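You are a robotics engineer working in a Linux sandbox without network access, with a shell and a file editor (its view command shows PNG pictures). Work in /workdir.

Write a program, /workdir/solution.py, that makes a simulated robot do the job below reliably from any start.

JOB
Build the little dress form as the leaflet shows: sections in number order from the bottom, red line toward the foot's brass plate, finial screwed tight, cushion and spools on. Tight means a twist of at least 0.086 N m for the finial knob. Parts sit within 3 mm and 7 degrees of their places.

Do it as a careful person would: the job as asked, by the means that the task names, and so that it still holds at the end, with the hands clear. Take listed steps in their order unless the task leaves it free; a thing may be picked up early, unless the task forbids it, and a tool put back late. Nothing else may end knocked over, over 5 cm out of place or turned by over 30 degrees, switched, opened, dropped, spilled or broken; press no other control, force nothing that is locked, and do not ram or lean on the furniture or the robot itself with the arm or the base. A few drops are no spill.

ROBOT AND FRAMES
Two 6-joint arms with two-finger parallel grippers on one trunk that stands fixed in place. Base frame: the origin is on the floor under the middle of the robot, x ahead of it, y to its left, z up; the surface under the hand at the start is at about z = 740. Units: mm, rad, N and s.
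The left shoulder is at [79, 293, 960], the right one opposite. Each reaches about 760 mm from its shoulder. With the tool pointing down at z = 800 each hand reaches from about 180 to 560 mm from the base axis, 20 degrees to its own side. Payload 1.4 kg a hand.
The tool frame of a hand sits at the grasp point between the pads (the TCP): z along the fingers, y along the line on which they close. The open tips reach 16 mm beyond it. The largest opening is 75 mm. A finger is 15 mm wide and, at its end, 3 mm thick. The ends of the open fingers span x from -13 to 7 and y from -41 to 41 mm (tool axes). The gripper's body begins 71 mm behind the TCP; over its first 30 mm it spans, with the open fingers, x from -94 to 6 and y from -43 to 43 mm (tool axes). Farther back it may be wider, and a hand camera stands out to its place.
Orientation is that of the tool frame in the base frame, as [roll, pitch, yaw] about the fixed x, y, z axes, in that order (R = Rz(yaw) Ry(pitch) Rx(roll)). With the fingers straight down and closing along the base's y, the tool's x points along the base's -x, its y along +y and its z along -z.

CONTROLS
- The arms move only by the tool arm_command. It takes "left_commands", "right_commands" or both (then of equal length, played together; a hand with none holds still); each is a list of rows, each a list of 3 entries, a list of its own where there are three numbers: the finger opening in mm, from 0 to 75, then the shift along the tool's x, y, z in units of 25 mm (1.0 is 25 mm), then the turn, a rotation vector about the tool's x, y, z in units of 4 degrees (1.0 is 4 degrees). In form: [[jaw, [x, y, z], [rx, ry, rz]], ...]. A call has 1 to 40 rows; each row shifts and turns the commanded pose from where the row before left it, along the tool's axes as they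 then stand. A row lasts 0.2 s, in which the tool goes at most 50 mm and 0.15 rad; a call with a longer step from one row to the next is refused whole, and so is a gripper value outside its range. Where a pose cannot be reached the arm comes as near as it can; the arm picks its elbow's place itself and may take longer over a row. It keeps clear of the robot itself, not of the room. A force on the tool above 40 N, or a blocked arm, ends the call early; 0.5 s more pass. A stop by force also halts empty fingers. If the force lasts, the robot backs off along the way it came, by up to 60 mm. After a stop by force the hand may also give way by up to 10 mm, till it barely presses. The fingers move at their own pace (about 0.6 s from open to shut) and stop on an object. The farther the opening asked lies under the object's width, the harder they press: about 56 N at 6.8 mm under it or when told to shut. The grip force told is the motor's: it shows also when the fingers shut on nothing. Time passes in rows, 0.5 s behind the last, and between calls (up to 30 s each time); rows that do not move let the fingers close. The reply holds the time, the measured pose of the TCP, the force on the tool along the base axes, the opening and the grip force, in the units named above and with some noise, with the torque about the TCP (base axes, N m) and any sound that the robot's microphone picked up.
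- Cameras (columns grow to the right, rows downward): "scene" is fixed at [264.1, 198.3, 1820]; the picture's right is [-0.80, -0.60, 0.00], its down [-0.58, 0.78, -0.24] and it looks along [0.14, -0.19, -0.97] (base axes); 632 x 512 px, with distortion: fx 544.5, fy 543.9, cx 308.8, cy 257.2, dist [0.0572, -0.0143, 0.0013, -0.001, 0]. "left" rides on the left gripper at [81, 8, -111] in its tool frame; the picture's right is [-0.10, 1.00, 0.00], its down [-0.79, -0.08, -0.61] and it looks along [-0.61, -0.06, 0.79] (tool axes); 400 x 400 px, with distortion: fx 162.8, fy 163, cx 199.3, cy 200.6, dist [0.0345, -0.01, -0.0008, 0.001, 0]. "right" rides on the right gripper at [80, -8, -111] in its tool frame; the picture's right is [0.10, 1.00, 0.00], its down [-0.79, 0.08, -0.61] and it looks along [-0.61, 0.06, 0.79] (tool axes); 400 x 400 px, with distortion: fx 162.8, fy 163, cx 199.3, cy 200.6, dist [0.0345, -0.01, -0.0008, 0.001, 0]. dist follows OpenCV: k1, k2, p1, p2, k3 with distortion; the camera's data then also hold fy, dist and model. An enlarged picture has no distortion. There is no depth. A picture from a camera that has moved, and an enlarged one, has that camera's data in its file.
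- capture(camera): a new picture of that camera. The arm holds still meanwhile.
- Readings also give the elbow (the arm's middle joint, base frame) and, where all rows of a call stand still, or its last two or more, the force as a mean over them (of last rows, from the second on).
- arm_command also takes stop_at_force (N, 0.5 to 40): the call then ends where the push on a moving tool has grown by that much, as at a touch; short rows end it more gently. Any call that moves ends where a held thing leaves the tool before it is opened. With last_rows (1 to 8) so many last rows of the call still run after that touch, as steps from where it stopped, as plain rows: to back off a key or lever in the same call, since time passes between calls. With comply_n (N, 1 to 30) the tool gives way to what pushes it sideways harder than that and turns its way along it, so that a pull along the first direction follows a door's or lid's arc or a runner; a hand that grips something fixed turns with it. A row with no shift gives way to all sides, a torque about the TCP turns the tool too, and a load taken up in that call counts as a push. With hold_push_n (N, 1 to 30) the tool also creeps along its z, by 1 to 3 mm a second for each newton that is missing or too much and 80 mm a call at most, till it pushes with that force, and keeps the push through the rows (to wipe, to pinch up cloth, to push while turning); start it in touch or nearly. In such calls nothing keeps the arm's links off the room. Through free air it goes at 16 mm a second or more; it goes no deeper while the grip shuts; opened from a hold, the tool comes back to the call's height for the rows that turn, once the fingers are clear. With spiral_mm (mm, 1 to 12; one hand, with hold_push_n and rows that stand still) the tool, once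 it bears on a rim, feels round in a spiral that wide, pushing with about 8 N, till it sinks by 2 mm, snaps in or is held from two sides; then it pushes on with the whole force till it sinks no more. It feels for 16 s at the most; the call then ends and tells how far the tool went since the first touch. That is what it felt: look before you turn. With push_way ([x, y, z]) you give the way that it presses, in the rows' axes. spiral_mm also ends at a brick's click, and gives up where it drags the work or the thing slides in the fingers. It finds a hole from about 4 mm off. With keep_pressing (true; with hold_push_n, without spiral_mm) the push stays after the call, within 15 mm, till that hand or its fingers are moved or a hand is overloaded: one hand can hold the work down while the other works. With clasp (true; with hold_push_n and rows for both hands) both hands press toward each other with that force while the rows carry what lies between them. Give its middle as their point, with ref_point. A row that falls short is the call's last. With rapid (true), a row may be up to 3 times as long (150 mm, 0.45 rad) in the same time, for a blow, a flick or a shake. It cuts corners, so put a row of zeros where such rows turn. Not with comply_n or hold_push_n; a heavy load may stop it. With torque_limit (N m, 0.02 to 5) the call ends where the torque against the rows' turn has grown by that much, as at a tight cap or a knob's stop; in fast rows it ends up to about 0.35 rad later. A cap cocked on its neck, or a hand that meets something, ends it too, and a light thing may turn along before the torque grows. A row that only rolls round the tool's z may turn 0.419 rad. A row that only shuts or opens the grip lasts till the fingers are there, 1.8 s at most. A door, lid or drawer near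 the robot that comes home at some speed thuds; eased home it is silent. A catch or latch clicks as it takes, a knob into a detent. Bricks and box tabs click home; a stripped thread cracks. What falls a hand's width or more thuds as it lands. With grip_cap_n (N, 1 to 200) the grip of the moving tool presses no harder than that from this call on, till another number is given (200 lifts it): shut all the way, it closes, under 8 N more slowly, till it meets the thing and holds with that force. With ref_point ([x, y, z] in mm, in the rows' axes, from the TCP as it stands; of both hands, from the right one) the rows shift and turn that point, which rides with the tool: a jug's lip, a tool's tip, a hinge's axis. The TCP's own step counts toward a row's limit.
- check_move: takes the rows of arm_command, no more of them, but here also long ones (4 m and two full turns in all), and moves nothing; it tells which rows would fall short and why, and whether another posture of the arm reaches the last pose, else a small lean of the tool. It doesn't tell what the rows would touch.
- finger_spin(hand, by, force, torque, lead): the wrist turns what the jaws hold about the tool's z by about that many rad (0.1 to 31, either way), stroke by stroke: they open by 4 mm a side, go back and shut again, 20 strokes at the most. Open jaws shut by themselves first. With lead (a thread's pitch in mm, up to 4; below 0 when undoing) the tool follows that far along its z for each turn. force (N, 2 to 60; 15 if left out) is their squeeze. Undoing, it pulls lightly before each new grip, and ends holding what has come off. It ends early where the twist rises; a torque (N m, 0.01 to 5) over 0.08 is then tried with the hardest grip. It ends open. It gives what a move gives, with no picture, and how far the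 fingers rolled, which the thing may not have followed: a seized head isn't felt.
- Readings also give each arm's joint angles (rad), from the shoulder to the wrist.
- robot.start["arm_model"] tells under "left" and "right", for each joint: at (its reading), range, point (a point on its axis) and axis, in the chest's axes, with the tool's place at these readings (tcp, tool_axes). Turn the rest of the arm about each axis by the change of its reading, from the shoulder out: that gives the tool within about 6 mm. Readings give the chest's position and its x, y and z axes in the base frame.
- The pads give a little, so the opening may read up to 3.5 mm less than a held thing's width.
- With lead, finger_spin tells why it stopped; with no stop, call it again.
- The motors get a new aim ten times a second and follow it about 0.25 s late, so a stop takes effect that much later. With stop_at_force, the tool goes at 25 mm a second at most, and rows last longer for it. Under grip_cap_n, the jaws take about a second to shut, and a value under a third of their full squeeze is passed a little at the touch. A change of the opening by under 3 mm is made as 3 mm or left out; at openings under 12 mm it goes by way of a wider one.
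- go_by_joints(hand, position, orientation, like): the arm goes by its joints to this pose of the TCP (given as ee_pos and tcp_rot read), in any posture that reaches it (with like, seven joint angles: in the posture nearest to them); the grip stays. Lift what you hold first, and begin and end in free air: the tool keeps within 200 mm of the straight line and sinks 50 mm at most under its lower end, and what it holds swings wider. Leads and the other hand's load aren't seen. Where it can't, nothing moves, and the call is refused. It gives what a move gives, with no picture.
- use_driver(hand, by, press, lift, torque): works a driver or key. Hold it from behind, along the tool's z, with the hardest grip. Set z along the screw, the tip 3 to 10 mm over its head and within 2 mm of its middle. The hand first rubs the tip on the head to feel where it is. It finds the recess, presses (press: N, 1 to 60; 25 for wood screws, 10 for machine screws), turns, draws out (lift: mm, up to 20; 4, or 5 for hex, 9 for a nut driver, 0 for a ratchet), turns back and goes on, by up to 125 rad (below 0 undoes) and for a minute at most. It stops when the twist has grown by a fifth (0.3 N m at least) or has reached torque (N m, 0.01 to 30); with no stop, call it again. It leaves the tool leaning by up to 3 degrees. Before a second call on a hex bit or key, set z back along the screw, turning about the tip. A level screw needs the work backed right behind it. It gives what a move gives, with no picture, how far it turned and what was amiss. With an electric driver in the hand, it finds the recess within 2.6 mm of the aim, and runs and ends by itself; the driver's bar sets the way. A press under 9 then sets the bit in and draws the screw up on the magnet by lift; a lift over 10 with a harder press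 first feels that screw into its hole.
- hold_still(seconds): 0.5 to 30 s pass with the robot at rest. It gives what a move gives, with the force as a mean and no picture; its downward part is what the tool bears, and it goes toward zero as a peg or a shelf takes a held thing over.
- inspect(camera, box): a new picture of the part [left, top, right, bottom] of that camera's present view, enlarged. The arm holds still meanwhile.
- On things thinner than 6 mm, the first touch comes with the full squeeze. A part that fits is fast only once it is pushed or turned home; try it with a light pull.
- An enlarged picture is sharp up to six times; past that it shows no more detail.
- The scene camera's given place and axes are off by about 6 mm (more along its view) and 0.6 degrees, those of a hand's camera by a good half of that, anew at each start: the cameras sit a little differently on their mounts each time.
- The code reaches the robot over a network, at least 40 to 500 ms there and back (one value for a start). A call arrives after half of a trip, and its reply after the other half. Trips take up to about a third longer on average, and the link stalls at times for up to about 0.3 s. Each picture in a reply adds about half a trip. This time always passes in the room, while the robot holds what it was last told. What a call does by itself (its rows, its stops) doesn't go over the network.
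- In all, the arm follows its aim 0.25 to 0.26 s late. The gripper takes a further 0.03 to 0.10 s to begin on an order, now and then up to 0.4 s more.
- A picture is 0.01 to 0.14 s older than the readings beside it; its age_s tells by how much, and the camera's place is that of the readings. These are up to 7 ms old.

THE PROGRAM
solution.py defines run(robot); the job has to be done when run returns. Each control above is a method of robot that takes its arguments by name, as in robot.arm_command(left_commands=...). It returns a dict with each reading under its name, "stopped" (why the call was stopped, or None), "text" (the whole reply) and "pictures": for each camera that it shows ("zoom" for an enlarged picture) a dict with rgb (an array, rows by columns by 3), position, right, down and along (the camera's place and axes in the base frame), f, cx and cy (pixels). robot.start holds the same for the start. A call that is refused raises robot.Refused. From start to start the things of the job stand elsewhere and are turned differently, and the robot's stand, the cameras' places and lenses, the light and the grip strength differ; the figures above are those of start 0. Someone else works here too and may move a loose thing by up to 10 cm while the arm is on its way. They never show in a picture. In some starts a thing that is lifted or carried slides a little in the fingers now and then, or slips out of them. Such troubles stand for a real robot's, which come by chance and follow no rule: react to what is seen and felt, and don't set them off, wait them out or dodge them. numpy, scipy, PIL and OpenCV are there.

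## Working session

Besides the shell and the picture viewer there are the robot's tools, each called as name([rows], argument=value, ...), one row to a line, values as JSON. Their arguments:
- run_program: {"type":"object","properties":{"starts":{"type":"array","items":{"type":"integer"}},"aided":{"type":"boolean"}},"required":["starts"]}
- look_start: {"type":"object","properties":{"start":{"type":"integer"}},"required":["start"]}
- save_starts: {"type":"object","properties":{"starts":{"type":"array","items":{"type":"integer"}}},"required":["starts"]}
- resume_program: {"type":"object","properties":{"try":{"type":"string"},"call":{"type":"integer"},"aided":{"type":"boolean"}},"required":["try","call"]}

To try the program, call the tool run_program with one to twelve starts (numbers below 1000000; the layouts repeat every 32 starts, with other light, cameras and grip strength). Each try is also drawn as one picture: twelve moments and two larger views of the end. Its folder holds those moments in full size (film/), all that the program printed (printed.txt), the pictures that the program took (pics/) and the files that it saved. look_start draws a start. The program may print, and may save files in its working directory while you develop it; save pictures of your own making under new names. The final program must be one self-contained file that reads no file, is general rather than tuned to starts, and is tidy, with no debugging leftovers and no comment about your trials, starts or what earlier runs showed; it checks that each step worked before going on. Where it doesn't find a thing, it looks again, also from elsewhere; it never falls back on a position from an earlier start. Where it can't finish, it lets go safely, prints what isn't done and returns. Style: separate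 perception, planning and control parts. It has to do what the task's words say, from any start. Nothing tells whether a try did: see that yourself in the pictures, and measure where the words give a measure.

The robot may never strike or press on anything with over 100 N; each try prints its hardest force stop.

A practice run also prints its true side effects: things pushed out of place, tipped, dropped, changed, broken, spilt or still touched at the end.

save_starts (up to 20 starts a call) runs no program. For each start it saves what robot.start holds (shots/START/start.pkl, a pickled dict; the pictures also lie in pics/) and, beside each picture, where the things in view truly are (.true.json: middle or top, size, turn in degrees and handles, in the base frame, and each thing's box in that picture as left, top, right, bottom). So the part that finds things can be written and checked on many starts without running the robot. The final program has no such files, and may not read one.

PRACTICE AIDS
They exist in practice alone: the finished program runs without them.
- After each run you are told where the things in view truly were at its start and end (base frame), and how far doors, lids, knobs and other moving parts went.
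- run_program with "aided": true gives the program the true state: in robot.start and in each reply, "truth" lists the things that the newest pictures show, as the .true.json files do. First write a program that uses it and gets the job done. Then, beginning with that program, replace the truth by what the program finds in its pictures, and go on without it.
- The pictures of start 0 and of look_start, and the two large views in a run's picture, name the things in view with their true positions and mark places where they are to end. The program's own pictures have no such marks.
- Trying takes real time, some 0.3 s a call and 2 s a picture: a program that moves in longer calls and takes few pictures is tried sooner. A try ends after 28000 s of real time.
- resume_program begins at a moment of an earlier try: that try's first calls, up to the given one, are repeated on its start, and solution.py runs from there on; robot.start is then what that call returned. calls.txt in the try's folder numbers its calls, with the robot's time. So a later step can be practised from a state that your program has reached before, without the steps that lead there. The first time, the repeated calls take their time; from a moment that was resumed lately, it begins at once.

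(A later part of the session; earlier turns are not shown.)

```bash
cd /workdir && cat src/f_planning.py
```

```text
from e_eyes import *

# ======================================================================================================
# Planning
# ======================================================================================================

# Each part in the leaflet's order: its place on the foot, and how far above that it starts to engage.
PLACES = {"foot": (shift(0, 0, 0), 0.0), "blue spool": (shift(-PIN, 0, 12), 34.4), "cushion": (shift(0, 0, 12), 20.0),
          "yellow spool": (shift(PIN, 0, 12), 34.4), "pole": (shift(0, 0, 14), 18.0),
          "hem board": (shift(0, 0, 94), 12.7),
          **{name: (shift(0, 0, 112 + SECTION * i), PEG) for i, name in enumerate(SECTIONS + ["shoulder"])},
          "neck": (shift(0, 0, 280), 25.8), "finial": (shift(0, 0, 298), 7.8)}
ORDER = list(PLACES)
TILTS = (0.1, 0.25, 0.38, 0.48, 0.58, 0.68, 0.76, 0.82, 0.87, 0.92, 0.97, 1.03, 1.1)
AZIMUTHS = np.arange(24) * math.tau / 24
HOVER = 45.0
# The middle of a wrist camera's housing, and how far that stands out sideways and downward.
CAMERA_BODY, CAMERA_RADIUS, CAMERA_DEPTH = (0, 0, -6), 21.0, 17.0

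Grasp = collections.namedtuple("Grasp", "hand width opening cost")
Move = collections.namedtuple("Move", "name side grasp target")
Strokes = collections.namedtuple("Strokes", "side grasp first last")


def holds_of(name, firm):
    """Where a part can be pinched: x, height of the fingertips, directions (None: any) and a cost."""
    lengthwise, square_on = [0, math.pi], list(np.arange(4) * math.pi / 2)
    pegs = [(x, SHAPES[name].height - PEG + 1.2, None, 5 - r / 2) for x, r in PEGS]
    best, others = {
        "foot": ((0, 14.5, square_on, 0), []),
        "pole": ((0, 82.2, square_on, 1), [(0, 58, None, 0)]),
        "blue spool": ((0, 12, None, 0), [(0, 18, None, 0.5), (0, 24, None, 1.5)]),
        "yellow spool": ((0, 12, None, 0), [(0, 18, None, 0.5), (0, 24, None, 1.5)]),
        "cushion": ((0, 3, None, 0), [(0, 7, None, 1.5)]),
        "neck": ((0, 3, None, 0), [(0, 7, None, 0.5), (0, 11, None, 1.5)]),
        "finial": ((0, 2.8, None, 0), [(0, 14, None, 0.5)]),
        "hem board": ((0, 4, lengthwise, 0), pegs),
        "shoulder": ((0, 24, None, 0), [(0, 30, None, 1), (0, 37, None, 2)]),
    }.get(name, ((0, 3, lengthwise, 0), pegs))
    return [best] if firm else [best, *others]


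@functools.lru_cache(None)
def grasps_of(name, firm):
    """Hand poses in the frame of an upright part. Firm ones are good for building with, and for lifting the foot."""
    grasps, skin = [], SHAPES[name].skin
    for x, height, azimuths, cost in holds_of(name, firm):
        within = skin[(skin[:, 2] > height - 0.5) & (skin[:, 2] < height + 16)]
        if x or name == "foot":
            within = within[norm(within[:, :2] - [x, 0], axis=1) < 15]
        if name == "foot":
            within = np.pad(square(10), ((0, 0), (0, 1)))
        for azimuth in AZIMUTHS if azimuths is None else azimuths:
            across = (within - [x, 0, 0]) @ rz(azimuth)[:, 1]
            width, middle = np.ptp(across), (across.min() + across.max()) / 2
            shorts = [0.0] if firm or width < 25 or name == "pole" else [0.0, 0.12 * width, 0.22 * width]
            for tilt, short in itertools.product(TILTS[:4] if firm and name == "foot" else TILTS, shorts):
                if width < WIDEST - 7 and (not short or tilt > 0.7):
                    c, s = math.cos(tilt), math.sin(tilt)
                    offset = [-10 * s - c - short, middle, height + TIP * c + FINGER_FRONT * s]
                    grasps.append(Grasp(tool([x, 0, 0] + rz(azimuth) @ offset, azimuth, tilt), width,
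                                        min(width + 20, WIDEST), cost + 20 * short / width + 2 * abs(tilt - 0.4)))
    return [grasp for grasp in grasps if headroom(grasp.hand, grasp.opening, low=True) > 3]


def grasps_when_fallen(name, T):
    """Hand poses with level fingers, in the frame of a part that lies at a pose."""
    centre, grasps = carry(T, SHAPES[name].centre), []
    points = carry(T, SHAPES[name].skin) - centre
    axis = T[:3, 2] if abs(T[2, 2]) < 0.85 else T[:3, 0]
    for azimuth in math.atan2(axis[1], axis[0]) + AZIMUTHS[::2 if name in ROUND and T[2, 2] < -0.85 else 6]:
        along, across, _ = (points @ rz(azimuth)).T
        for x in np.ptp(along) * np.array([0, -0.2, 0.2]):
            within = across[abs(along - x) < 10]
            width, middle = np.ptp(within), (within.min() + within.max()) / 2
            for tilt, height in itertools.product((-0.7, -0.6, -0.45, -0.2, 0.1, 0.4, 0.6, 0.75, 0.88), (0, 4)):
                hand = tool(centre + rz(azimuth) @ [x, middle, height], azimuth, tilt) @ shift(-1, 0, -9)
                if width < WIDEST - 7 and headroom(shift(0, 0, -TABLE) @ hand, width + 20, low=True) > 3:
                    grasps.append(Grasp(inv(T) @ hand, width, min(width + 20, WIDEST), abs(x) / 12 + height / 4))
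    return grasps


def presses_of(name):
    """Poses of a shut hand, rolled on its side, with a fingertip just over the top of a low part."""
    top = {"cushion": 20.0, "neck": 18.0, "hem board": 18.0, **dict.fromkeys(SECTIONS, SECTION)}.get(name)
    return [Grasp(tool(rz(azimuth) @ [21 if name == "cushion" else 5, 0, top + 2.5], azimuth, tilt)
                  @ pose(rz(roll), -UP * TIP), 0.0, 0.0, 3 * tilt)
            for azimuth in AZIMUTHS for tilt in (0.9, 1.0, 1.1, 1.2) for roll in (1.57, -1.57) if top]


def headroom(T, gap, low):
    """How far a hand, at one or many poses, stays above the plane z = 0. With low, the fingertips may touch it."""
    corners = [(x, y * (gap / 2 + w), z, 1) for x, w, z in ((7, 3, TIP), (-4.5, 3, TIP), (-94, 23, -53), (12, 23, -58))
               for y in (-1, 1)] + [MOUNT[side] @ [*CAMERA_BODY, 1] for side in SIDES]
    return (T[..., 2, :] @ np.array(corners).T + ([30 * low] * 4 + [0] * 4 + [-CAMERA_DEPTH] * 2)).min(-1)


def box_distance(*beyond):
    """Distance to a box, from how far points lie beyond it along each axis."""
    beyond = np.array(beyond)
    return np.sqrt((np.maximum(beyond, 0) ** 2).sum(0)) + np.minimum(beyond.max(0), 0)


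def rod_distance(points, a, b, radius):
    share = np.clip((points - a) @ (b - a) / ((b - a) @ (b - a)), 0, 1)
    return norm(points - a - share[:, None] * (b - a), axis=1) - radius


def finger_distance(points, gap):
    """Distance from points in the tool's frame to the fingers."""
    x, y, z = points.T
    levels, *faces = np.array(FINGER).T
    back, inner, outer = (np.interp(z, levels, face) for face in faces)
    y = abs(y) - gap / 2
    return box_distance(np.maximum(x - FINGER_FRONT, 0.74 * (back - x)), np.maximum(inner - y, y - outer),
                        np.maximum(z - TIP, levels[0] - z))


def body_distance(points, side, gap):
    """Distance from points in the tool's frame to the palm, the motor and the camera."""
    x, y, z = points.T
    palm = box_distance(abs(x + 42) - 52, abs(y) - max(45, gap / 2 + 24), abs(z + 80) - 22)
    motor = rod_distance(points, np.array([-44, 0, -101.0]), -HAND, 36)
    camera = carry(MOUNT[side], CAMERA_BODY)
    stalk = rod_distance(points, np.array([-20, 0, -135.0]), camera, 9)
    return np.min([palm, motor, stalk, norm(points - camera, axis=1) - CAMERA_RADIUS], 0)


def own_body():
    """Points on the bench that the arms stand on, and on their columns."""
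    across = np.arange(-520, 520, 9)
    bench = [(163, y, z) for y in across for z in range(760, 857, 9)] + [(x, y, 857) for y in across for x in range(64, 164, 9)]
    return np.vstack([bench] + [np.pad(disc(60), ((0, 0), (0, 1))) + shoulder + UP * z
                                for shoulder in SHOULDER.values() for z in range(-100, 50, 12)])


class Room:
    """The things to keep clear of, as points."""

    def __init__(self, belief, fixtures, things):
        self.belief = belief
        self.points = np.vstack([fixtures] + [carry(T, SHAPES[name].skin) for name, T in things])
        self.tall = self.points[self.points[:, 2] > TABLE + 70][::3]

    def clearance(self, side, q, gap, load=None, low=False):
        """The least distance from an arm and its load (name, pose in the hand) to anything.

        With low, the fingertips and the load may come down to the table.
        """
        T = self.belief.hand(side, q)
        offsets = self.points - carry(T, [0, 0, -70])
        points = carry(inv(T), self.points[np.einsum("ij,ij->i", offsets, offsets) < 190 ** 2])
        least = [60.0, headroom(shift(0, 0, -TABLE) @ T, gap, low)]
        if len(points):
            least += [finger_distance(points, gap).min(), body_distance(points, side, gap).min() - 3]
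        if load and not low:
            shape = SHAPES[load[0]]
            least.append(carry(T @ load[1], shape.vertices)[:, 2].min() - TABLE)
            if len(points):
                x, y, z = carry(inv(load[1]), points).T
                a, b, c = np.maximum(shape.high, -shape.low)
                rim = (np.hypot(x / a, y / b) - 1.05) * b
                least.append(box_distance(rim, np.maximum(z - c, -z)).min())
        if len(self.tall):
            _, _, elbow, wrist, knuckle, _ = chain(side, q)[1]
            least += [rod_distance(self.tall, a, b, 48).min() for a, b in ((elbow, wrist), (wrist, knuckle))]
        return min(least)

    def reaches(self, side, T, gap, rise):
        """The clearance on the way straight down to a tool pose from a height; below zero if out of reach."""
        least = 60.0
        for height in (0, rise, rise / 2):
            q, margin = self.belief.readings_for(side, shift(0, 0, height) @ T)
            if margin < 0.03:
                return -1.0
            least = min(least, self.clearance(side, q, gap, low=True), 4 + 60 * margin)
            if least < 0:
                break
        return least

    def route(self, side, start, goal, gap, load=None):
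        """Joint postures that lead from start to goal clear of everything, or None.

        The shortest way through a web of postures is checked leg by leg, and a blocked leg is taken out of the web.
        """
        random = np.random.default_rng(0)
        for wanted, strays in ((24, 0), (12, 20), (5, 40)):
            nodes = [start, goal] + [posture(side, bearing, 250, 1000, 0, 0.3) for bearing in (-0.5, 0.0, 0.5)]
            for end in (start, goal):
                T = forward(side, end)
                inward = (SHOULDER[side] - T[:3, 3]) * [1, 1, 0]
                steps = [inward * pull + UP * rise for pull in (0, 0.15, 0.35) for rise in (0, 35, 90, 160, 250)][1:]
                steps += list(random.normal(size=(strays, 3)) * 35 + 0.08 * inward + UP * 35)
                nodes += [q for q, margin in (joints(side, shift(*step) @ T) for step in steps) if margin > 0.05]
            room = np.array([self.clearance(side, q, gap, load) for q in nodes])
            marks = np.array([carry(forward(side, q), [(0, 0, 0), (80, 0, -110), (-90, 0, -60)]) for q in nodes])
            lengths = norm(marks[:, None] - marks[None], axis=3).max(2)
            usable = (room > wanted) | (np.arange(len(nodes)) < 2)
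            web = (lengths + 15) * np.outer(usable, usable)

            @functools.lru_cache(None)
            def free(a, b):
                shares = np.linspace(0, 1, int(lengths[a, b] / (6 + wanted / 2)) + 3)[1:-1]
                return all(self.clearance(side, nodes[a] + share * (nodes[b] - nodes[a]), gap, load)
                           >= min(wanted, room[a] - 2 + 0.15 * share * lengths[a, b],
                                  room[b] - 2 + 0.15 * (1 - share) * lengths[a, b])
                           for share in shares[np.argsort(abs(shares - 0.5))])

            while (onward := dijkstra(web, indices=1, return_predecessors=True)[1])[0] >= 0:
                way = [0]
                while way[-1] != 1:
                    way.append(onward[way[-1]])
                blocked = next(((a, b) for a, b in zip(way, way[1:]) if not free(a, b)), None)
                if blocked is None:
                    return [nodes[i] for i in way[1:]]
                web[blocked], web[blocked[::-1]] = 0, 0
        return None


def posture(side, bearing, distance, height, turn, tilt):
    """Joints for a hand at a bearing and distance from its shoulder; the right arm mirrors the left."""
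    sign = SIDES[side]
    position = SHOULDER[side] * [1, 1, 0] + rz(sign * bearing) @ [distance, 0, height]
    return joints(side, tool(position, sign * (bearing + turn), tilt))[0]


def crowding(clearance):
    """What it costs to work with little room."""
    return 12 / clearance if clearance > 3 else math.inf


class Planner:
    """Chooses the site for the form, and which hand takes a part how and where to."""

    def __init__(self, belief, top, fixtures):
        self.belief, self.fixtures = belief, np.vstack([fixtures, own_body()])
        self.free = cv2.distanceTransform(top.astype(np.uint8), cv2.DIST_L2, 5) * CELL
        sites = [standing(x, y, -math.pi / 2) for x in (345, 330, 360) for y in (0, -25, 25, -50, 50)]
        rim = np.pad(oval(100, 70), ((0, 0), (0, 1)))
        self.site = max(sites, key=lambda T: min(self.elbow_room(carry(T, rim)).min(), 20))

    def elbow_room(self, points):
        """How far points of the table are from its edges and from things that aren't parts."""
        cells = np.round((points[..., :2] - [MAP_X[0], MAP_Y[0]]) / CELL).astype(int)
        cells = np.clip(cells, 0, np.array(self.free.shape) - 1)
        return self.free[cells[..., 0], cells[..., 1]]

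    def room(self, *left_out, ghosts=()):
        """The room as believed, with ghosts of parts where they are to end."""
        things = [(name, T) for name, T in self.belief.poses.items()
                  if name not in left_out and name not in self.belief.holder]
        return Room(self.belief, self.fixtures, things + [(name, self.site @ PLACES[name][0]) for name in ghosts])

    def in_the_way(self, name):
        """Whether a part lies where the foot is to stand or where the hands work round it."""
        x, y, _ = carry(inv(self.site) @ self.belief.where(name), SHAPES[name].vertices).T
        return np.hypot(x / 112, y / 85).min() < (1.6 if name == "pole" else 1)

    def neighbours(self, name):
        """The parts that lie near a part or near the hand's way to it, nearest first."""
        now = self.belief.where(name)[:3, 3]
        inward = min(((shoulder - now) * [1, 1, 0] for shoulder in SHOULDER.values()), key=norm)
        gaps = {other: rod_distance(T[None, :3, 3], now, now + inward * 90 / norm(inward), SHAPES[other].radius)[0]
                for other, T in self.belief.poses.items() if other != name}
        return sorted((other for other in gaps if gaps[other] < SHAPES[name].radius + 45), key=gaps.get)

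    def places_on_form(self, name):
        """The poses, all alike, in which a part may end."""
        if name == "foot":
            return [(standing(*self.site[:2, 3], -math.pi / 2), 0.0), (standing(*self.site[:2, 3], math.pi / 2), 8.0)]
        turns = 24 if name in ROUND else 4 if name == "pole" else 1
        return [(self.site @ PLACES[name][0] @ pose(rz(math.tau * k / turns)), 0.0) for k in range(turns)]

    def places_inward(self, name, side):
        """Poses nearer to a shoulder to which a part can be slid without meeting anything."""
        shape, now = SHAPES[name], self.belief.where(name)
        inward = (SHOULDER[side] - now[:3, 3]) * [1, 1, 0]
        others, places = cKDTree(self.room(name).points[:, :2]), []
        for length, swing in itertools.product((90, 60, 35), (0, 0.4, -0.4, 0.8, -0.8)):
            step = rz(swing) @ inward * length / norm(inward)
            swept = np.vstack([carry(now, shape.vertices) + step * share for share in np.linspace(0.2, 1, 9)])
            if norm(inward) > 540 and others.query(swept[:, :2])[0].min() > 10 and self.elbow_room(swept).min() > 5:
                places.append((shift(*step) @ now, abs(swing) + 60 / length))
        return places

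    def places_on_table(self, name, side, away_from=None):
        """Free spots near a part, and turns there, from which it is easily taken for building."""
        shape, now = SHAPES[name], self.belief.where(name)
        spots = MAP_POINTS[::8, ::8].reshape(-1, 3)
        away = spots - SHOULDER[side]
        distance, bearing = norm(away[:, :2], axis=1), np.arctan2(away[:, 1], away[:, 0])
        others = self.room(name, ghosts=["foot"]).points
        others = cKDTree(others[others[:, 2] < TABLE + 60, :2])
        space = np.minimum(others.query(spots[:, :2], distance_upper_bound=200)[0], self.elbow_room(spots)) - shape.radius
        costs = (norm(spots - now[:3, 3], axis=1) / 250 + 45 / np.clip(space, 1, 60) + abs(distance - 380) / 200
                 + np.maximum(260 - norm(spots - self.site[:3, 3], axis=1), 0) / 25)
        if away_from:
            costs[norm(spots - self.belief.where(away_from)[:3, 3], axis=1) < 230] = math.inf
        costs[(space < 18) | (distance < 230) | (distance > 540) | (abs(bearing) > 0.8)] = math.inf
        building = SIDES[side] * math.pi / 2 + heading(self.site)
        places = []
        for _ in range(10):
            best = costs.argmin()
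            if costs[best] == math.inf:
                break
            for turn in np.arange(-9, 9) * math.pi / 9:
                awkward = 0 if name in ROUND or name == "pole" else min(abs(turn) ** 3 / 3, 4)
                places.append((standing(*spots[best, :2], bearing[best] + turn - building), costs[best] + awkward))
            costs[norm(spots - spots[best], axis=1) < 50] = math.inf
        return places

    def places_leaning(self, name, side):
        """Ways to put down a part that isn't upright; best are those from which it drops onto its underside."""
        shape, up = SHAPES[name], self.belief.where(name)[2, :3]
        now, rests = lean(self.belief.where(name)), []
        for azimuth in math.atan2(up[1], up[0]) + AZIMUTHS[::2 if now > 2.6 else 24]:
            for slant in (0.0, 0.25, 0.5, 0.75, 1.0, 1.15, 1.3, 1.5, 1.75, now):
                rest = shape.resting(ry(-slant) @ rz(-azimuth))
                corners = carry(rest, shape.vertices)
                rights = not slant or carry(rest, shape.centre)[0] > corners[corners[:, 2].argmin(), 0] + 2
                rests.append((rest, 5 * slant if rights else 14 + 3 * abs(slant - 1.4) + 10 * (slant > now - 1)))
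        return [(spot @ rest, 0.3 * cost + extra)
                for spot, cost in self.places_on_table(name, side)[:36] for rest, extra in rests]

    def choices(self, name, way, side, away_from):
        """The grasps, and the targets with their costs, for a way of moving a part."""
        if way == "fit":
            return grasps_of(name, True), self.places_on_form(name)
        if self.belief.fallen(name):
            return grasps_when_fallen(name, self.belief.where(name)), self.places_leaning(name, side) * (way == "lift")
        if way == "slide":
            return grasps_of(name, False) if name == "foot" else presses_of(name), self.places_inward(name, side)
        return grasps_of(name, False), [] if name == "foot" else self.places_on_table(name, side, away_from)

    def best_end(self, name, side, hand, width, fitting, targets, room, budget):
        """The cheapest of some targets for a part with a hand at a pose in its frame, and its cost."""
        rise = PLACES[name][1] + 14 if fitting and name != "foot" else 25
        ends, best = [], None
        heights = headroom(shift(0, 0, -TABLE) @ np.array([target for target, _ in targets]) @ hand, width + 12, True)
        for (target, cost), height in zip(targets, heights):
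            if height < 3 or cost > budget or len(ends) > 40:
                continue
            q, margin = joints(side, shift(0, 0, rise) @ target @ hand)
            if fitting and name == "finial":
                margin = min(margin, joints(side, target @ pose(rz(-1.2), UP * rise) @ hand)[1])
            if margin > 0.02:
                tight = joints(side, shift(0, 0, rise + 25) @ target @ hand)[1] < 0.05
                ends.append((cost + 0.15 * q[5] ** 2 + 0.3 / (margin + 0.1) + 1.5 * tight, target))
        for cost, target in sorted(ends, key=lambda end: end[0])[:12]:
            if cost + 0.2 > budget:
                break
            cost += crowding(room.reaches(side, target @ hand, width + 12, rise))
            if cost < budget:
                best, budget = target, cost
        return best, budget

    def plan(self, name, way, ghosts=(), shunned=(), away_from=None):
        """The best move to "fit" a part, or to "lift" or "slide" it to a handier spot; None if there is none."""
        now, skin = self.belief.where(name), SHAPES[name].skin
        room, best, best_cost = self.room(name, ghosts=ghosts), None, math.inf
        below = [ghost for ghost in ghosts if ORDER.index(ghost) < ORDER.index(name)]
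        goal_room = self.room(name, ghosts=below) if way == "fit" else room
        for side in SIDES:
            grasps, targets = self.choices(name, way, side, away_from)
            targets, options = sorted(targets, key=lambda target: target[1]), []
            for grasp in grasps if targets else []:
                q, margin = joints(side, shift(*(SHOULDER[side] - now[:3, 3]) * [0.02, 0.02, 0]) @ now @ grasp.hand)
                if margin > 0:
                    again = sum(side == other.side and norm(grasp.hand[:3, :3] - other.grasp.hand[:3, :3]) < 0.3
                                for other in shunned)
                    options.append((grasp.cost + 0.15 * q[5] ** 2 + 0.2 / (margin + 0.1) + 2 * again, grasp))
            for cost, grasp in sorted(options, key=lambda option: option[0]):
                if cost + targets[0][1] + 0.6 > best_cost:
                    break
                points = carry(inv(grasp.hand), skin)
                if min(finger_distance(points, grasp.opening).min() - 0.5,
                       body_distance(points, side, grasp.opening).min() - 5) < 0:
                    continue
                cost += crowding(room.reaches(side, now @ grasp.hand, grasp.opening, HOVER))
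                if cost + targets[0][1] < best_cost:
                    target, extra = self.best_end(name, side, grasp.hand, grasp.width, way == "fit", targets,
                                                  goal_room, best_cost - cost)
                    if target is not None:
                        best, best_cost = Move(name, side, grasp, target), cost + extra
        note("plan", name, way, best and best.side, best_cost, best and math.acos(-(now @ best.grasp.hand)[2, 2]), best and lean(best.target))
        return best

    def spot_for_load(self, name, side, gap):
        """Where on the table to put a part as it now sits in a hand; None if nowhere."""
        targets = sorted(self.places_on_table(name, side) + self.places_leaning(name, side), key=lambda end: end[1])
        hand = inv(self.belief.poses[name])
        return self.best_end(name, side, hand, gap, False, targets, self.room(), math.inf)[0] if targets else None

    def plan_strokes(self, side):
        """A grasp of the finial on the form, and the azimuths from and to which a hand can turn it."""
        centre = self.belief.where("finial")[:3, 3]
        bearing = math.atan2(*(centre - SHOULDER[side])[1::-1])
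        options = []
        for grasp in grasps_of("finial", True):
            if abs(heading(grasp.hand @ pose(DOWN))) < 1e-3:
                poses = {swing: [pose(rz(bearing + sign * swing), centre + UP * rise) @ grasp.hand
                                 for sign in (1, 0, -1) for rise in (-6, 10)] for swing in (0.85, 0.7, 0.55, 0.4)}
                options += [(grasp.cost - 4 * swing, swing, grasp) for swing in poses
                            if all(self.belief.readings_for(side, T)[1] > 0.1 for T in poses[swing])]
        if not options:
            return None
        _, swing, grasp = min(options, key=lambda option: option[0])
        return Strokes(side, grasp, bearing + swing, bearing - swing)
```

```bash
cd /workdir && cat src/g_control.py src/h_handling.py
```

```text
from f_planning import *

# ======================================================================================================
# Control
# ======================================================================================================

# How far each joint trails its command, by friction, once it has moved.
FRICTION = np.array([0.0045, 0.014, 0.007, 0.007, 0.0075, 0.0065])
# A swing of the joints that overcomes their friction and hardly shifts the tool.
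SWING = np.array([0.005, 0.0135, -0.0105, 0.008, 0.008, 0.0065])
# What the command must add to the joints for the sag of an empty arm.
BIAS = np.array([0.0, -0.004, -0.001, -0.001, 0.0, 0.0])
# How hard the joints hold against a load, in N mm for each rad.
STIFFNESS = np.array([85e3, 85e3, 85e3, 10e3, 10e3, 10e3])


class Setback(Exception):
    """A step did not work out as planned."""


def paced(side, path, speed):
    """Postures, one to a row, along a chain of postures: easing in and out, at up to a speed in mm/s."""
    fine = np.vstack([np.linspace(a, b, 12, endpoint=False) for a, b in zip(path, path[1:])] + [path[-1]])
    poses = [forward(side, q) for q in fine]
    steps = np.array([twist(inv(A) @ B) for A, B in zip(poses, poses[1:])])
    lengths = np.max([norm(steps[:, :3], axis=1), 330 * norm(steps[:, 3:], axis=1),
                      280 * abs(np.diff(fine, axis=0)).max(1)], 0)
    way = np.concatenate([[0], np.cumsum(lengths + 1e-6)])
    ramp = 2 + int(speed / 80)
    count = int(way[-1] / (0.2 * speed)) + ramp
    pace = np.minimum((np.minimum(np.arange(count), np.arange(count)[::-1]) + 1) / ramp, 1)
    marks = np.cumsum(pace) / pace.sum() * way[-1]
    return list(np.column_stack([np.interp(marks, way, angles) for angles in fine.T]))


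class Arm:
    """Moves one arm along joint paths and keeps the belief up with its readings."""

    def __init__(self, robot, belief, side):
        self.robot, self.belief, self.side = robot, belief, side
        self.jaw, self.camera_offsets, self.bias, self.weight = WIDEST, [], BIAS, 0.0
        self.aim = self.read_joints(robot.start)
        self.take(robot.start)

    def read_joints(self, reply):
        q = np.delete(reply[f"{self.side}_joint angles"], 2) - np.array([0, 0, 1, 1, 1, 0]) * math.pi / 2
        return q * [-1, 1, 1, 1, -1, -1] if self.side == "left" else q

    def take(self, reply):
        self.q, self.gap = self.read_joints(reply), reply[f"{self.side}_finger_gap"]
        self.force, self.torque = (np.array(reply[f"{self.side}_{what}"]) for what in ("force", "torque"))
        self.stopped, self.fresh = reply["stopped"], True
        if f"{self.side} hand out of reach" in reply["text"]:
            self.stopped = "a pose is out of reach"
        if self.stopped:
            self.aim = self.q
        self.belief.read(self.side, self.q, self.aim - self.command(self.q))

    def read_camera(self, camera):
        """A picture's camera pose is a finer reading than the joints', but for a fixed offset."""
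        T = camera @ inv(MOUNT[self.side])
        if self.fresh:
            self.camera_offsets.append(T[:3, 3] - forward(self.side, self.q)[:3, 3])
        T[:3, 3] -= np.mean(self.camera_offsets, 0)
        self.q, self.fresh = joints(self.side, T)[0], False
        self.belief.read(self.side, self.q, self.aim - self.command(self.q))

    def command(self, q, push=0.0):
        """The aim at which the arm rests at joint readings, bearing its load and pressing down with a force."""
        T, points, axes = chain(self.side, q)
        return q + self.bias + (self.weight - push) * np.cross(axes, T[:3, 3] - points)[:, 2] / STIFFNESS

    def order(self, control, aim, **arguments):
        try:
            reply = control(**arguments)
        except self.robot.Refused as refusal:
            raise Setback(str(refusal)) from refusal
        self.aim = aim
        self.take(reply)

    def jump(self, q):
        """Goes by joints through free air; afterwards the robot's command is known exactly."""
        T = forward(self.side, q)
        self.order(self.robot.go_by_joints, q, hand=self.side, position=T[:3, 3].tolist(),
                   orientation=Rotation.from_matrix(T[:3, :3]).as_euler("xyz").tolist())

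    def play(self, aims, **options):
        """Plays one row for each aim."""
        for first in range(0, len(aims), 40):
            chunk = aims[first:first + 40]
            poses = [forward(self.side, q) for q in [self.aim, *chunk]]
            steps = [twist(inv(A) @ B) for A, B in zip(poses, poses[1:])]
            rows = [[float(self.jaw), (step[:3] / 25).tolist(), (step[3:] / math.radians(4)).tolist()]
                    for step in steps]
            self.order(self.robot.arm_command, chunk[-1], **{f"{self.side}_commands": rows}, **options)
            if self.stopped:
                raise Setback(self.stopped)

    def follow(self, postures, speed=200.0):
        """Goes through postures and comes to rest in the last."""
        self.bias = BIAS
        aims = [self.command(q) for q in postures]
        aims[-1] += np.sign(postures[-1] - [self.q, *postures][-2]) * FRICTION
        self.play(paced(self.side, [self.aim, *aims], speed) + [aims[-1]] * 2)
        self.jump(aims[-1])

    def line(self, T):
        """Joint readings along the straight way to a true tool pose."""
        now = self.belief.hand(self.side)
        count = int(norm(T[:3, 3] - now[:3, 3]) / 15) + 1
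        path = [self.belief.readings_for(self.side, blend(now, T, (k + 1) / count)) for k in range(count)]
        if path[-1][1] < 0:
            raise Setback("a pose is out of reach")
        return [q for q, _ in path]

    def glide(self, T, speed=60.0):
        """Takes the tool straight to a true pose, leading each joint by its friction or by the lead that it has."""
        path = self.line(T)
        way = np.clip((path[-1] - self.q) / 0.004, -1, 1)
        lead = way * np.clip(np.sign(way) * (self.aim - self.command(self.q)), FRICTION, 1.7 * FRICTION)
        self.play(paced(self.side, [self.aim, *(self.command(q) + lead for q in path)], speed))

    def trace(self, poses, speed=150.0, **options):
        """Takes the tool through true poses, leading each joint by its friction in the way that it then moves."""
        path = paced(self.side, [self.q] + [self.belief.readings_for(self.side, T)[0] for T in poses], speed)
        leads = np.clip(np.diff([self.q, *path], axis=0) / 0.002, -1, 1) * FRICTION
        self.play([self.command(q) + lead for q, lead in zip(path, leads)], **options)

    def miss(self, T):
        """How far the tool is short of a pose."""
        return T[:3, 3] - self.belief.hand(self.side)[:3, 3]

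    def ease(self, T, speed=60.0):
        """Goes straight to a pose and swings out there, which leaves the joints free of their friction."""
        path = self.line(T)
        aims = [self.command(q) for q in path]
        approach = paced(self.side, [self.aim, *aims], speed) if norm(self.miss(T)) > 4 else []
        swings = [aims[-1] + size * (-1) ** k * SWING for k, size in enumerate(np.linspace(1.9, 0.5, 8))]
        self.play(approach + [aim for aim in swings for _ in range(2)] + aims[-1:])
        self.bias = self.bias + 0.5 * np.clip(path[-1] - self.q, -0.03, 0.03)

    def settle(self, T, across, along, tries=3):
        """Eases to a pose till it is met sideways and in height."""
        for _ in range(tries):
            self.ease(T)
            miss = self.miss(T)
            note("settle", miss)
            if norm(miss[:2]) < across and abs(miss[2]) < along:
                break

    def hoist(self, T, weight):
        """Lifts a heavy load to a pose, and corrects the guess of its weight by how far the arm sags."""
        for share in (0.35, 0.7):
            self.weight = share * weight
            self.glide(self.belief.hand(self.side))
        self.weight = weight
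        for _ in range(4):
            self.glide(T)
            note("hoist", self.weight, self.miss(T), self.force)
            if abs(self.miss(T)[2]) < 5:
                break
            self.weight = float(np.clip(self.weight + self.miss(T)[2] / 5, 0, 15))

    def wiggle(self, poses, push):
        """Goes through poses with swinging joints, which keeps friction away, and at the last presses down."""
        path = [self.belief.readings_for(self.side, T)[0] for T in poses]
        aims = [self.command(q) for q in path] + [self.command(path[-1], push * min(k / 5, 1)) for k in range(8)]
        sizes = [1.9] * (len(aims) - 2) + [1.1, 0.0]
        self.play([aim + size * (-1) ** k * SWING for k, (aim, size) in enumerate(zip(aims, sizes)) for _ in range(2)])

    def relax(self):
        """Stays in place, neither pressing nor bearing anything."""
        self.weight, self.bias = 0.0, BIAS if self.weight else self.bias
        self.glide(self.belief.hand(self.side))

    def shut(self, force):
        self.jaw = 0.0
        self.play([self.aim] * 3, grip_cap_n=force)

    def open(self, jaw):
        self.jaw = min(jaw, WIDEST)
        self.pause()

    def pause(self):
        self.play([self.aim] * 3)
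from g_control import *

# ======================================================================================================
# Skills: getting about, taking parts and putting them down
# ======================================================================================================

# Lookouts of the left arm, mirrored for the right: bearing and distance from the shoulder, height, turn, tilt.
LOOKOUTS = [(0.0, 310, 1000, 0.0, 0.05), (0.35, 400, 980, -0.9, 0.25), (0.3, 260, 990, -1.5, 0.05),
            (0.75, 270, 990, -0.3, 0.0), (0.35, 470, 980, 0.3, 0.3), (0.0, 450, 1000, 0.0, 0.3),
            (-0.25, 470, 940, 1.1, 0.35), (-0.6, 480, 990, 0.45, 0.42), (-0.8, 340, 980, -0.6, 0.1),
            (-0.8, 400, 950, -0.75, 0.4)]
PARKED = (0.6, 230, 1000, 0.0, 0.2)
# How far a part may shift and turn in the fingers.
IN_HAND = np.array([1.2, 0.7, 1.2, 0.03, 0.04, 0.02])
SQUEEZE, FULL_GRIP, FOOT_WEIGHT = 16.0, 200.0, 11.5


class Handling:
    """Works with one arm at a time, while the other is parked."""

    def __init__(self, robot):
        self.belief = Belief()
        self.arms = {side: Arm(robot, self.belief, side) for side in SIDES}
        self.eyes = {side: Eye(robot, self.belief, arm) for side, arm in self.arms.items()}
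        self.planner, self.busy, self.built = None, None, []

    def load(self, side):
        return next((name for name, holder in self.belief.holder.items() if holder == side), None)

    def bulk(self, side):
        """The opening of a hand, and its load with the pose in it."""
        arm, name = self.arms[side], self.load(side)
        return max(arm.gap, arm.jaw), name and (name, self.belief.poses[name])

    def clearance(self, side, q):
        return self.planner.room().clearance(side, q, *self.bulk(side))

    def route(self, side, q):
        return self.planner.room().route(side, self.arms[side].q, q, *self.bulk(side))

    def travel(self, side, q):
        """Takes an arm through the room to a posture, after parking the other."""
        if self.busy not in (None, side):
            self.park()
        self.busy, route = side, self.route(side, q)
        if route is None:
            raise Setback("there is no free way")
        self.arms[side].follow(route, 140 if self.load(side) else 200)

    def park(self):
        if self.busy:
            self.travel(self.busy, posture(self.busy, *PARKED))
            self.busy = None

    def hover(self, side, T, *heights):
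        """Travels to the first of some heights above a tool pose that is in reach."""
        for height in heights:
            q, margin = self.belief.readings_for(side, shift(0, 0, height) @ T)
            if margin > 0.03:
                return self.travel(side, q)
        raise Setback("a pose is out of reach")

    def rise(self, side, height):
        """Lifts a hand straight up as far as it reaches, or else up and back."""
        now = self.belief.hand(side)
        for way, share in itertools.product((UP, 0.6 * (UP - now[:3, 2])), (1, 0.7, 0.45)):
            T = shift(*way * share * height) @ now
            if self.belief.readings_for(side, T)[1] > 0.02:
                return self.arms[side].glide(T)

    def survey(self):
        """Goes round all lookouts, high above the table: finds the parts, charts the rest, calibrates the arms."""
        for side, arm in self.arms.items():
            arm.jump(posture(side, *PARKED))
        for side, arm in self.arms.items():
            for number, lookout in enumerate(LOOKOUTS):
                arm.follow([posture(side, *lookout)])
                if number < 2:
                    self.eyes[side].check_fingers()
                self.eyes[side].sweep()
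            arm.follow([posture(side, *PARKED)])
        self.planner = Planner(self.belief, *chart_table(self.eyes.values(), self.belief))

    def search(self):
        """Goes round the lookouts till no part is missing."""
        for eye in self.eyes.values():
            eye.tried.clear()
        for side in sorted(SIDES, key=lambda side: side != self.busy):
            postures, self.arms[side].jaw = [posture(side, *lookout) for lookout in LOOKOUTS], WIDEST
            while postures:
                q = postures.pop(np.argmin([norm(q - self.arms[side].q) for q in postures]))
                if self.clearance(side, q) > 20 and self.route(side, q):
                    self.travel(side, q)
                    self.eyes[side].sweep(self.built)
                    if len(self.belief.poses) == len(SHAPES):
                        return
        raise Setback("can't find: " + ", ".join(name for name in ORDER if name not in self.belief.poses))

    def approach(self, move):
        """Brings the open hand over a part and makes sure of it and of its neighbours."""
        name, side = move.name, move.side
        self.arms[side].jaw = move.grasp.opening
        self.hover(side, self.belief.where(name) @ move.grasp.hand, HOVER + 15, HOVER, 25)
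        if not self.eyes[side].confirm(name, IN_HAND if self.belief.on_foot(name) else on_table(1.5, 0.04)):
            self.belief.forget(name)
            raise Setback(f"the {name} isn't where it was")
        self.eyes[side].sweep([name, *self.built])

    def grip(self, move):
        """Brings the fingers round a part, by sight, and closes them."""
        name, side, grasp = move.name, move.side, move.grasp
        arm, eye, belief = self.arms[side], self.eyes[side], self.belief
        T = belief.where(name) @ grasp.hand
        if self.planner.room(name).reaches(side, T, grasp.opening, HOVER) < 1.5:
            raise Setback(f"there is no room to take the {name}")
        arm.settle(shift(0, 0, 22) @ T, 2.0, 4.0, 2)
        arm.glide(T)
        if not eye.confirm(name, on_table(0.7, 0.015)):
            raise Setback(f"the {name} isn't between the fingers")
        T = belief.where(name) @ grasp.hand
        note("at", arm.miss(T))
        for correct in (arm.glide, arm.glide, arm.ease, arm.glide):
            if norm(arm.miss(T) / [2.5, 2.5, 1.6]) > 1:
                correct(T)
                note("again", correct.__name__, arm.miss(T))
        held = inv(T) @ shift(*arm.miss(T)) @ belief.where(name)
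        held[1, 3] = inv(grasp.hand)[1, 3]
        arm.shut(SQUEEZE if grasp.width > 24 else FULL_GRIP)
        note("gripped", name, "gap", arm.gap, "width", grasp.width, "force", arm.force, "moved", arm.miss(T))
        if not 0.85 * grasp.width - 2 < arm.gap < 1.05 * grasp.width + 2.5:
            raise Setback(f"the fingers didn't close on the {name}")
        belief.put(name, held, IN_HAND, side)

    def pick(self, move):
        name, side = move.name, move.side
        self.grip(move)
        if name == "foot":
            self.arms[side].hoist(shift(0, 0, 22) @ self.belief.hand(side), FOOT_WEIGHT)
        else:
            self.rise(side, 22 + self.belief.on_foot(name) * PLACES[name][1])
        self.check_load(side)
        note("lifted", name, "gap", self.arms[side].gap, "force", self.arms[side].force, "slid", twist(move.grasp.hand @ self.belief.poses[name]) * [1, 1, 1, 57, 57, 57])

    def slide(self, move):
        """Draws a part that lies too far out over the felt: the foot half lifted, others under a fingertip."""
        name, side, grasp = move.name, move.side, move.grasp
        arm, T = self.arms[side], self.belief.where(name) @ grasp.hand
        if grasp.width:
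            self.grip(move)
        else:
            arm.settle(shift(0, 0, 14) @ T, 2.0, 3.0)
            arm.glide(T, 25)
            self.belief.put(name, inv(grasp.hand), IN_HAND, side)
        arm.weight = FOOT_WEIGHT / 2 if grasp.width else -2.5
        arm.glide(T, 25)
        arm.glide(move.target @ grasp.hand, 35)
        note("slid", arm.miss(move.target @ grasp.hand), arm.force)
        self.release(side)

    def check_load(self, side):
        name = self.load(side)
        if self.arms[side].gap < 1.5 or not self.eyes[side].confirm(name, IN_HAND):
            raise Setback(f"the {name} isn't in the hand as it should be")

    def hand_for(self, name, target):
        """The tool pose that gives a held part a pose; a round part keeps its present turn."""
        if name in ROUND:
            target = target @ pose(rz(heading(inv(target) @ self.belief.where(name))))
        return target @ inv(self.belief.poses[name])

    def let_go(self, side):
        arm = self.arms[side]
        if arm.weight:
            arm.relax()
        if arm.gap > 1.5:
            arm.open(arm.gap + 14)

    def set_down(self, side, target):
        arm, belief, name = self.arms[side], self.belief, self.load(side)
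        self.hover(side, target @ inv(belief.poses[name]), 25, 15)
        self.eyes[side].sweep(self.built)
        self.check_load(side)
        T = self.hand_for(name, target)
        if self.planner.room().reaches(side, T, arm.gap + 12, 15) < 1.5:
            raise Setback(f"there is no room to put the {name} down")
        arm.settle(shift(0, 0, 12) @ T, 4.0, 2.5, 3)
        for depth in (1.5, 3.5, 6.0):
            arm.glide(shift(0, 0, -depth) @ T, 30)
            if arm.miss(T)[2] > -1.0:
                break
        note("down", arm.miss(T), arm.force)
        self.release(side)

    def release(self, side):
        """Leaves a held part on the table, and sees how it has come to rest."""
        belief, name = self.belief, self.load(side)
        now = belief.where(name)
        self.let_go(side)
        belief.put(name, standing(*now[:2, 3], heading(now)), on_table(1, 0.02))
        self.rise(side, HOVER)
        if lean(now) > 0.15 or not self.eyes[side].confirm(name, on_table(2, 0.04)):
            belief.forget(name)
            self.eyes[side].sweep(self.built)

    def lose(self, name):
        self.belief.forget(name)

    def recover(self):
        """After a setback: gets the working hand clear and empty, and looks afresh."""
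        side = self.busy
        if side is None:
            return
        arm, name = self.arms[side], self.load(side)
        arm.pause()
        if name and arm.gap < 1.5:
            note("DROPPED", name)
            self.lose(name)
            name = None
        if name is None and arm.jaw == 0:
            self.let_go(side)
        if self.clearance(side, arm.q) < 40:
            self.rise(side, HOVER)
        if name is None:
            return self.eyes[side].sweep(self.built)
        self.eyes[side].confirm(name, IN_HAND * 2)
        target = self.planner.spot_for_load(name, side, arm.gap)
        if target is None:
            return self.unload(side)
        self.set_down(side, target)

    def unload(self, side):
        """The last resort: lowers a load straight down till it all but touches something, and lets go."""
        now = self.belief.hand(side)
        poses = [shift(0, 0, -depth) @ now for depth in range(0, 400, 2)]
        free = list(itertools.takewhile(lambda T: self.belief.readings_for(side, T)[1] > 0.01
                                        and self.clearance(side, self.belief.readings_for(side, T)[0]) > 1, poses))
        if free:
            self.arms[side].glide(free[-1], 40)
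        self.let_go(side)
        self.belief.forget(self.load(side))
        self.rise(side, HOVER)
```

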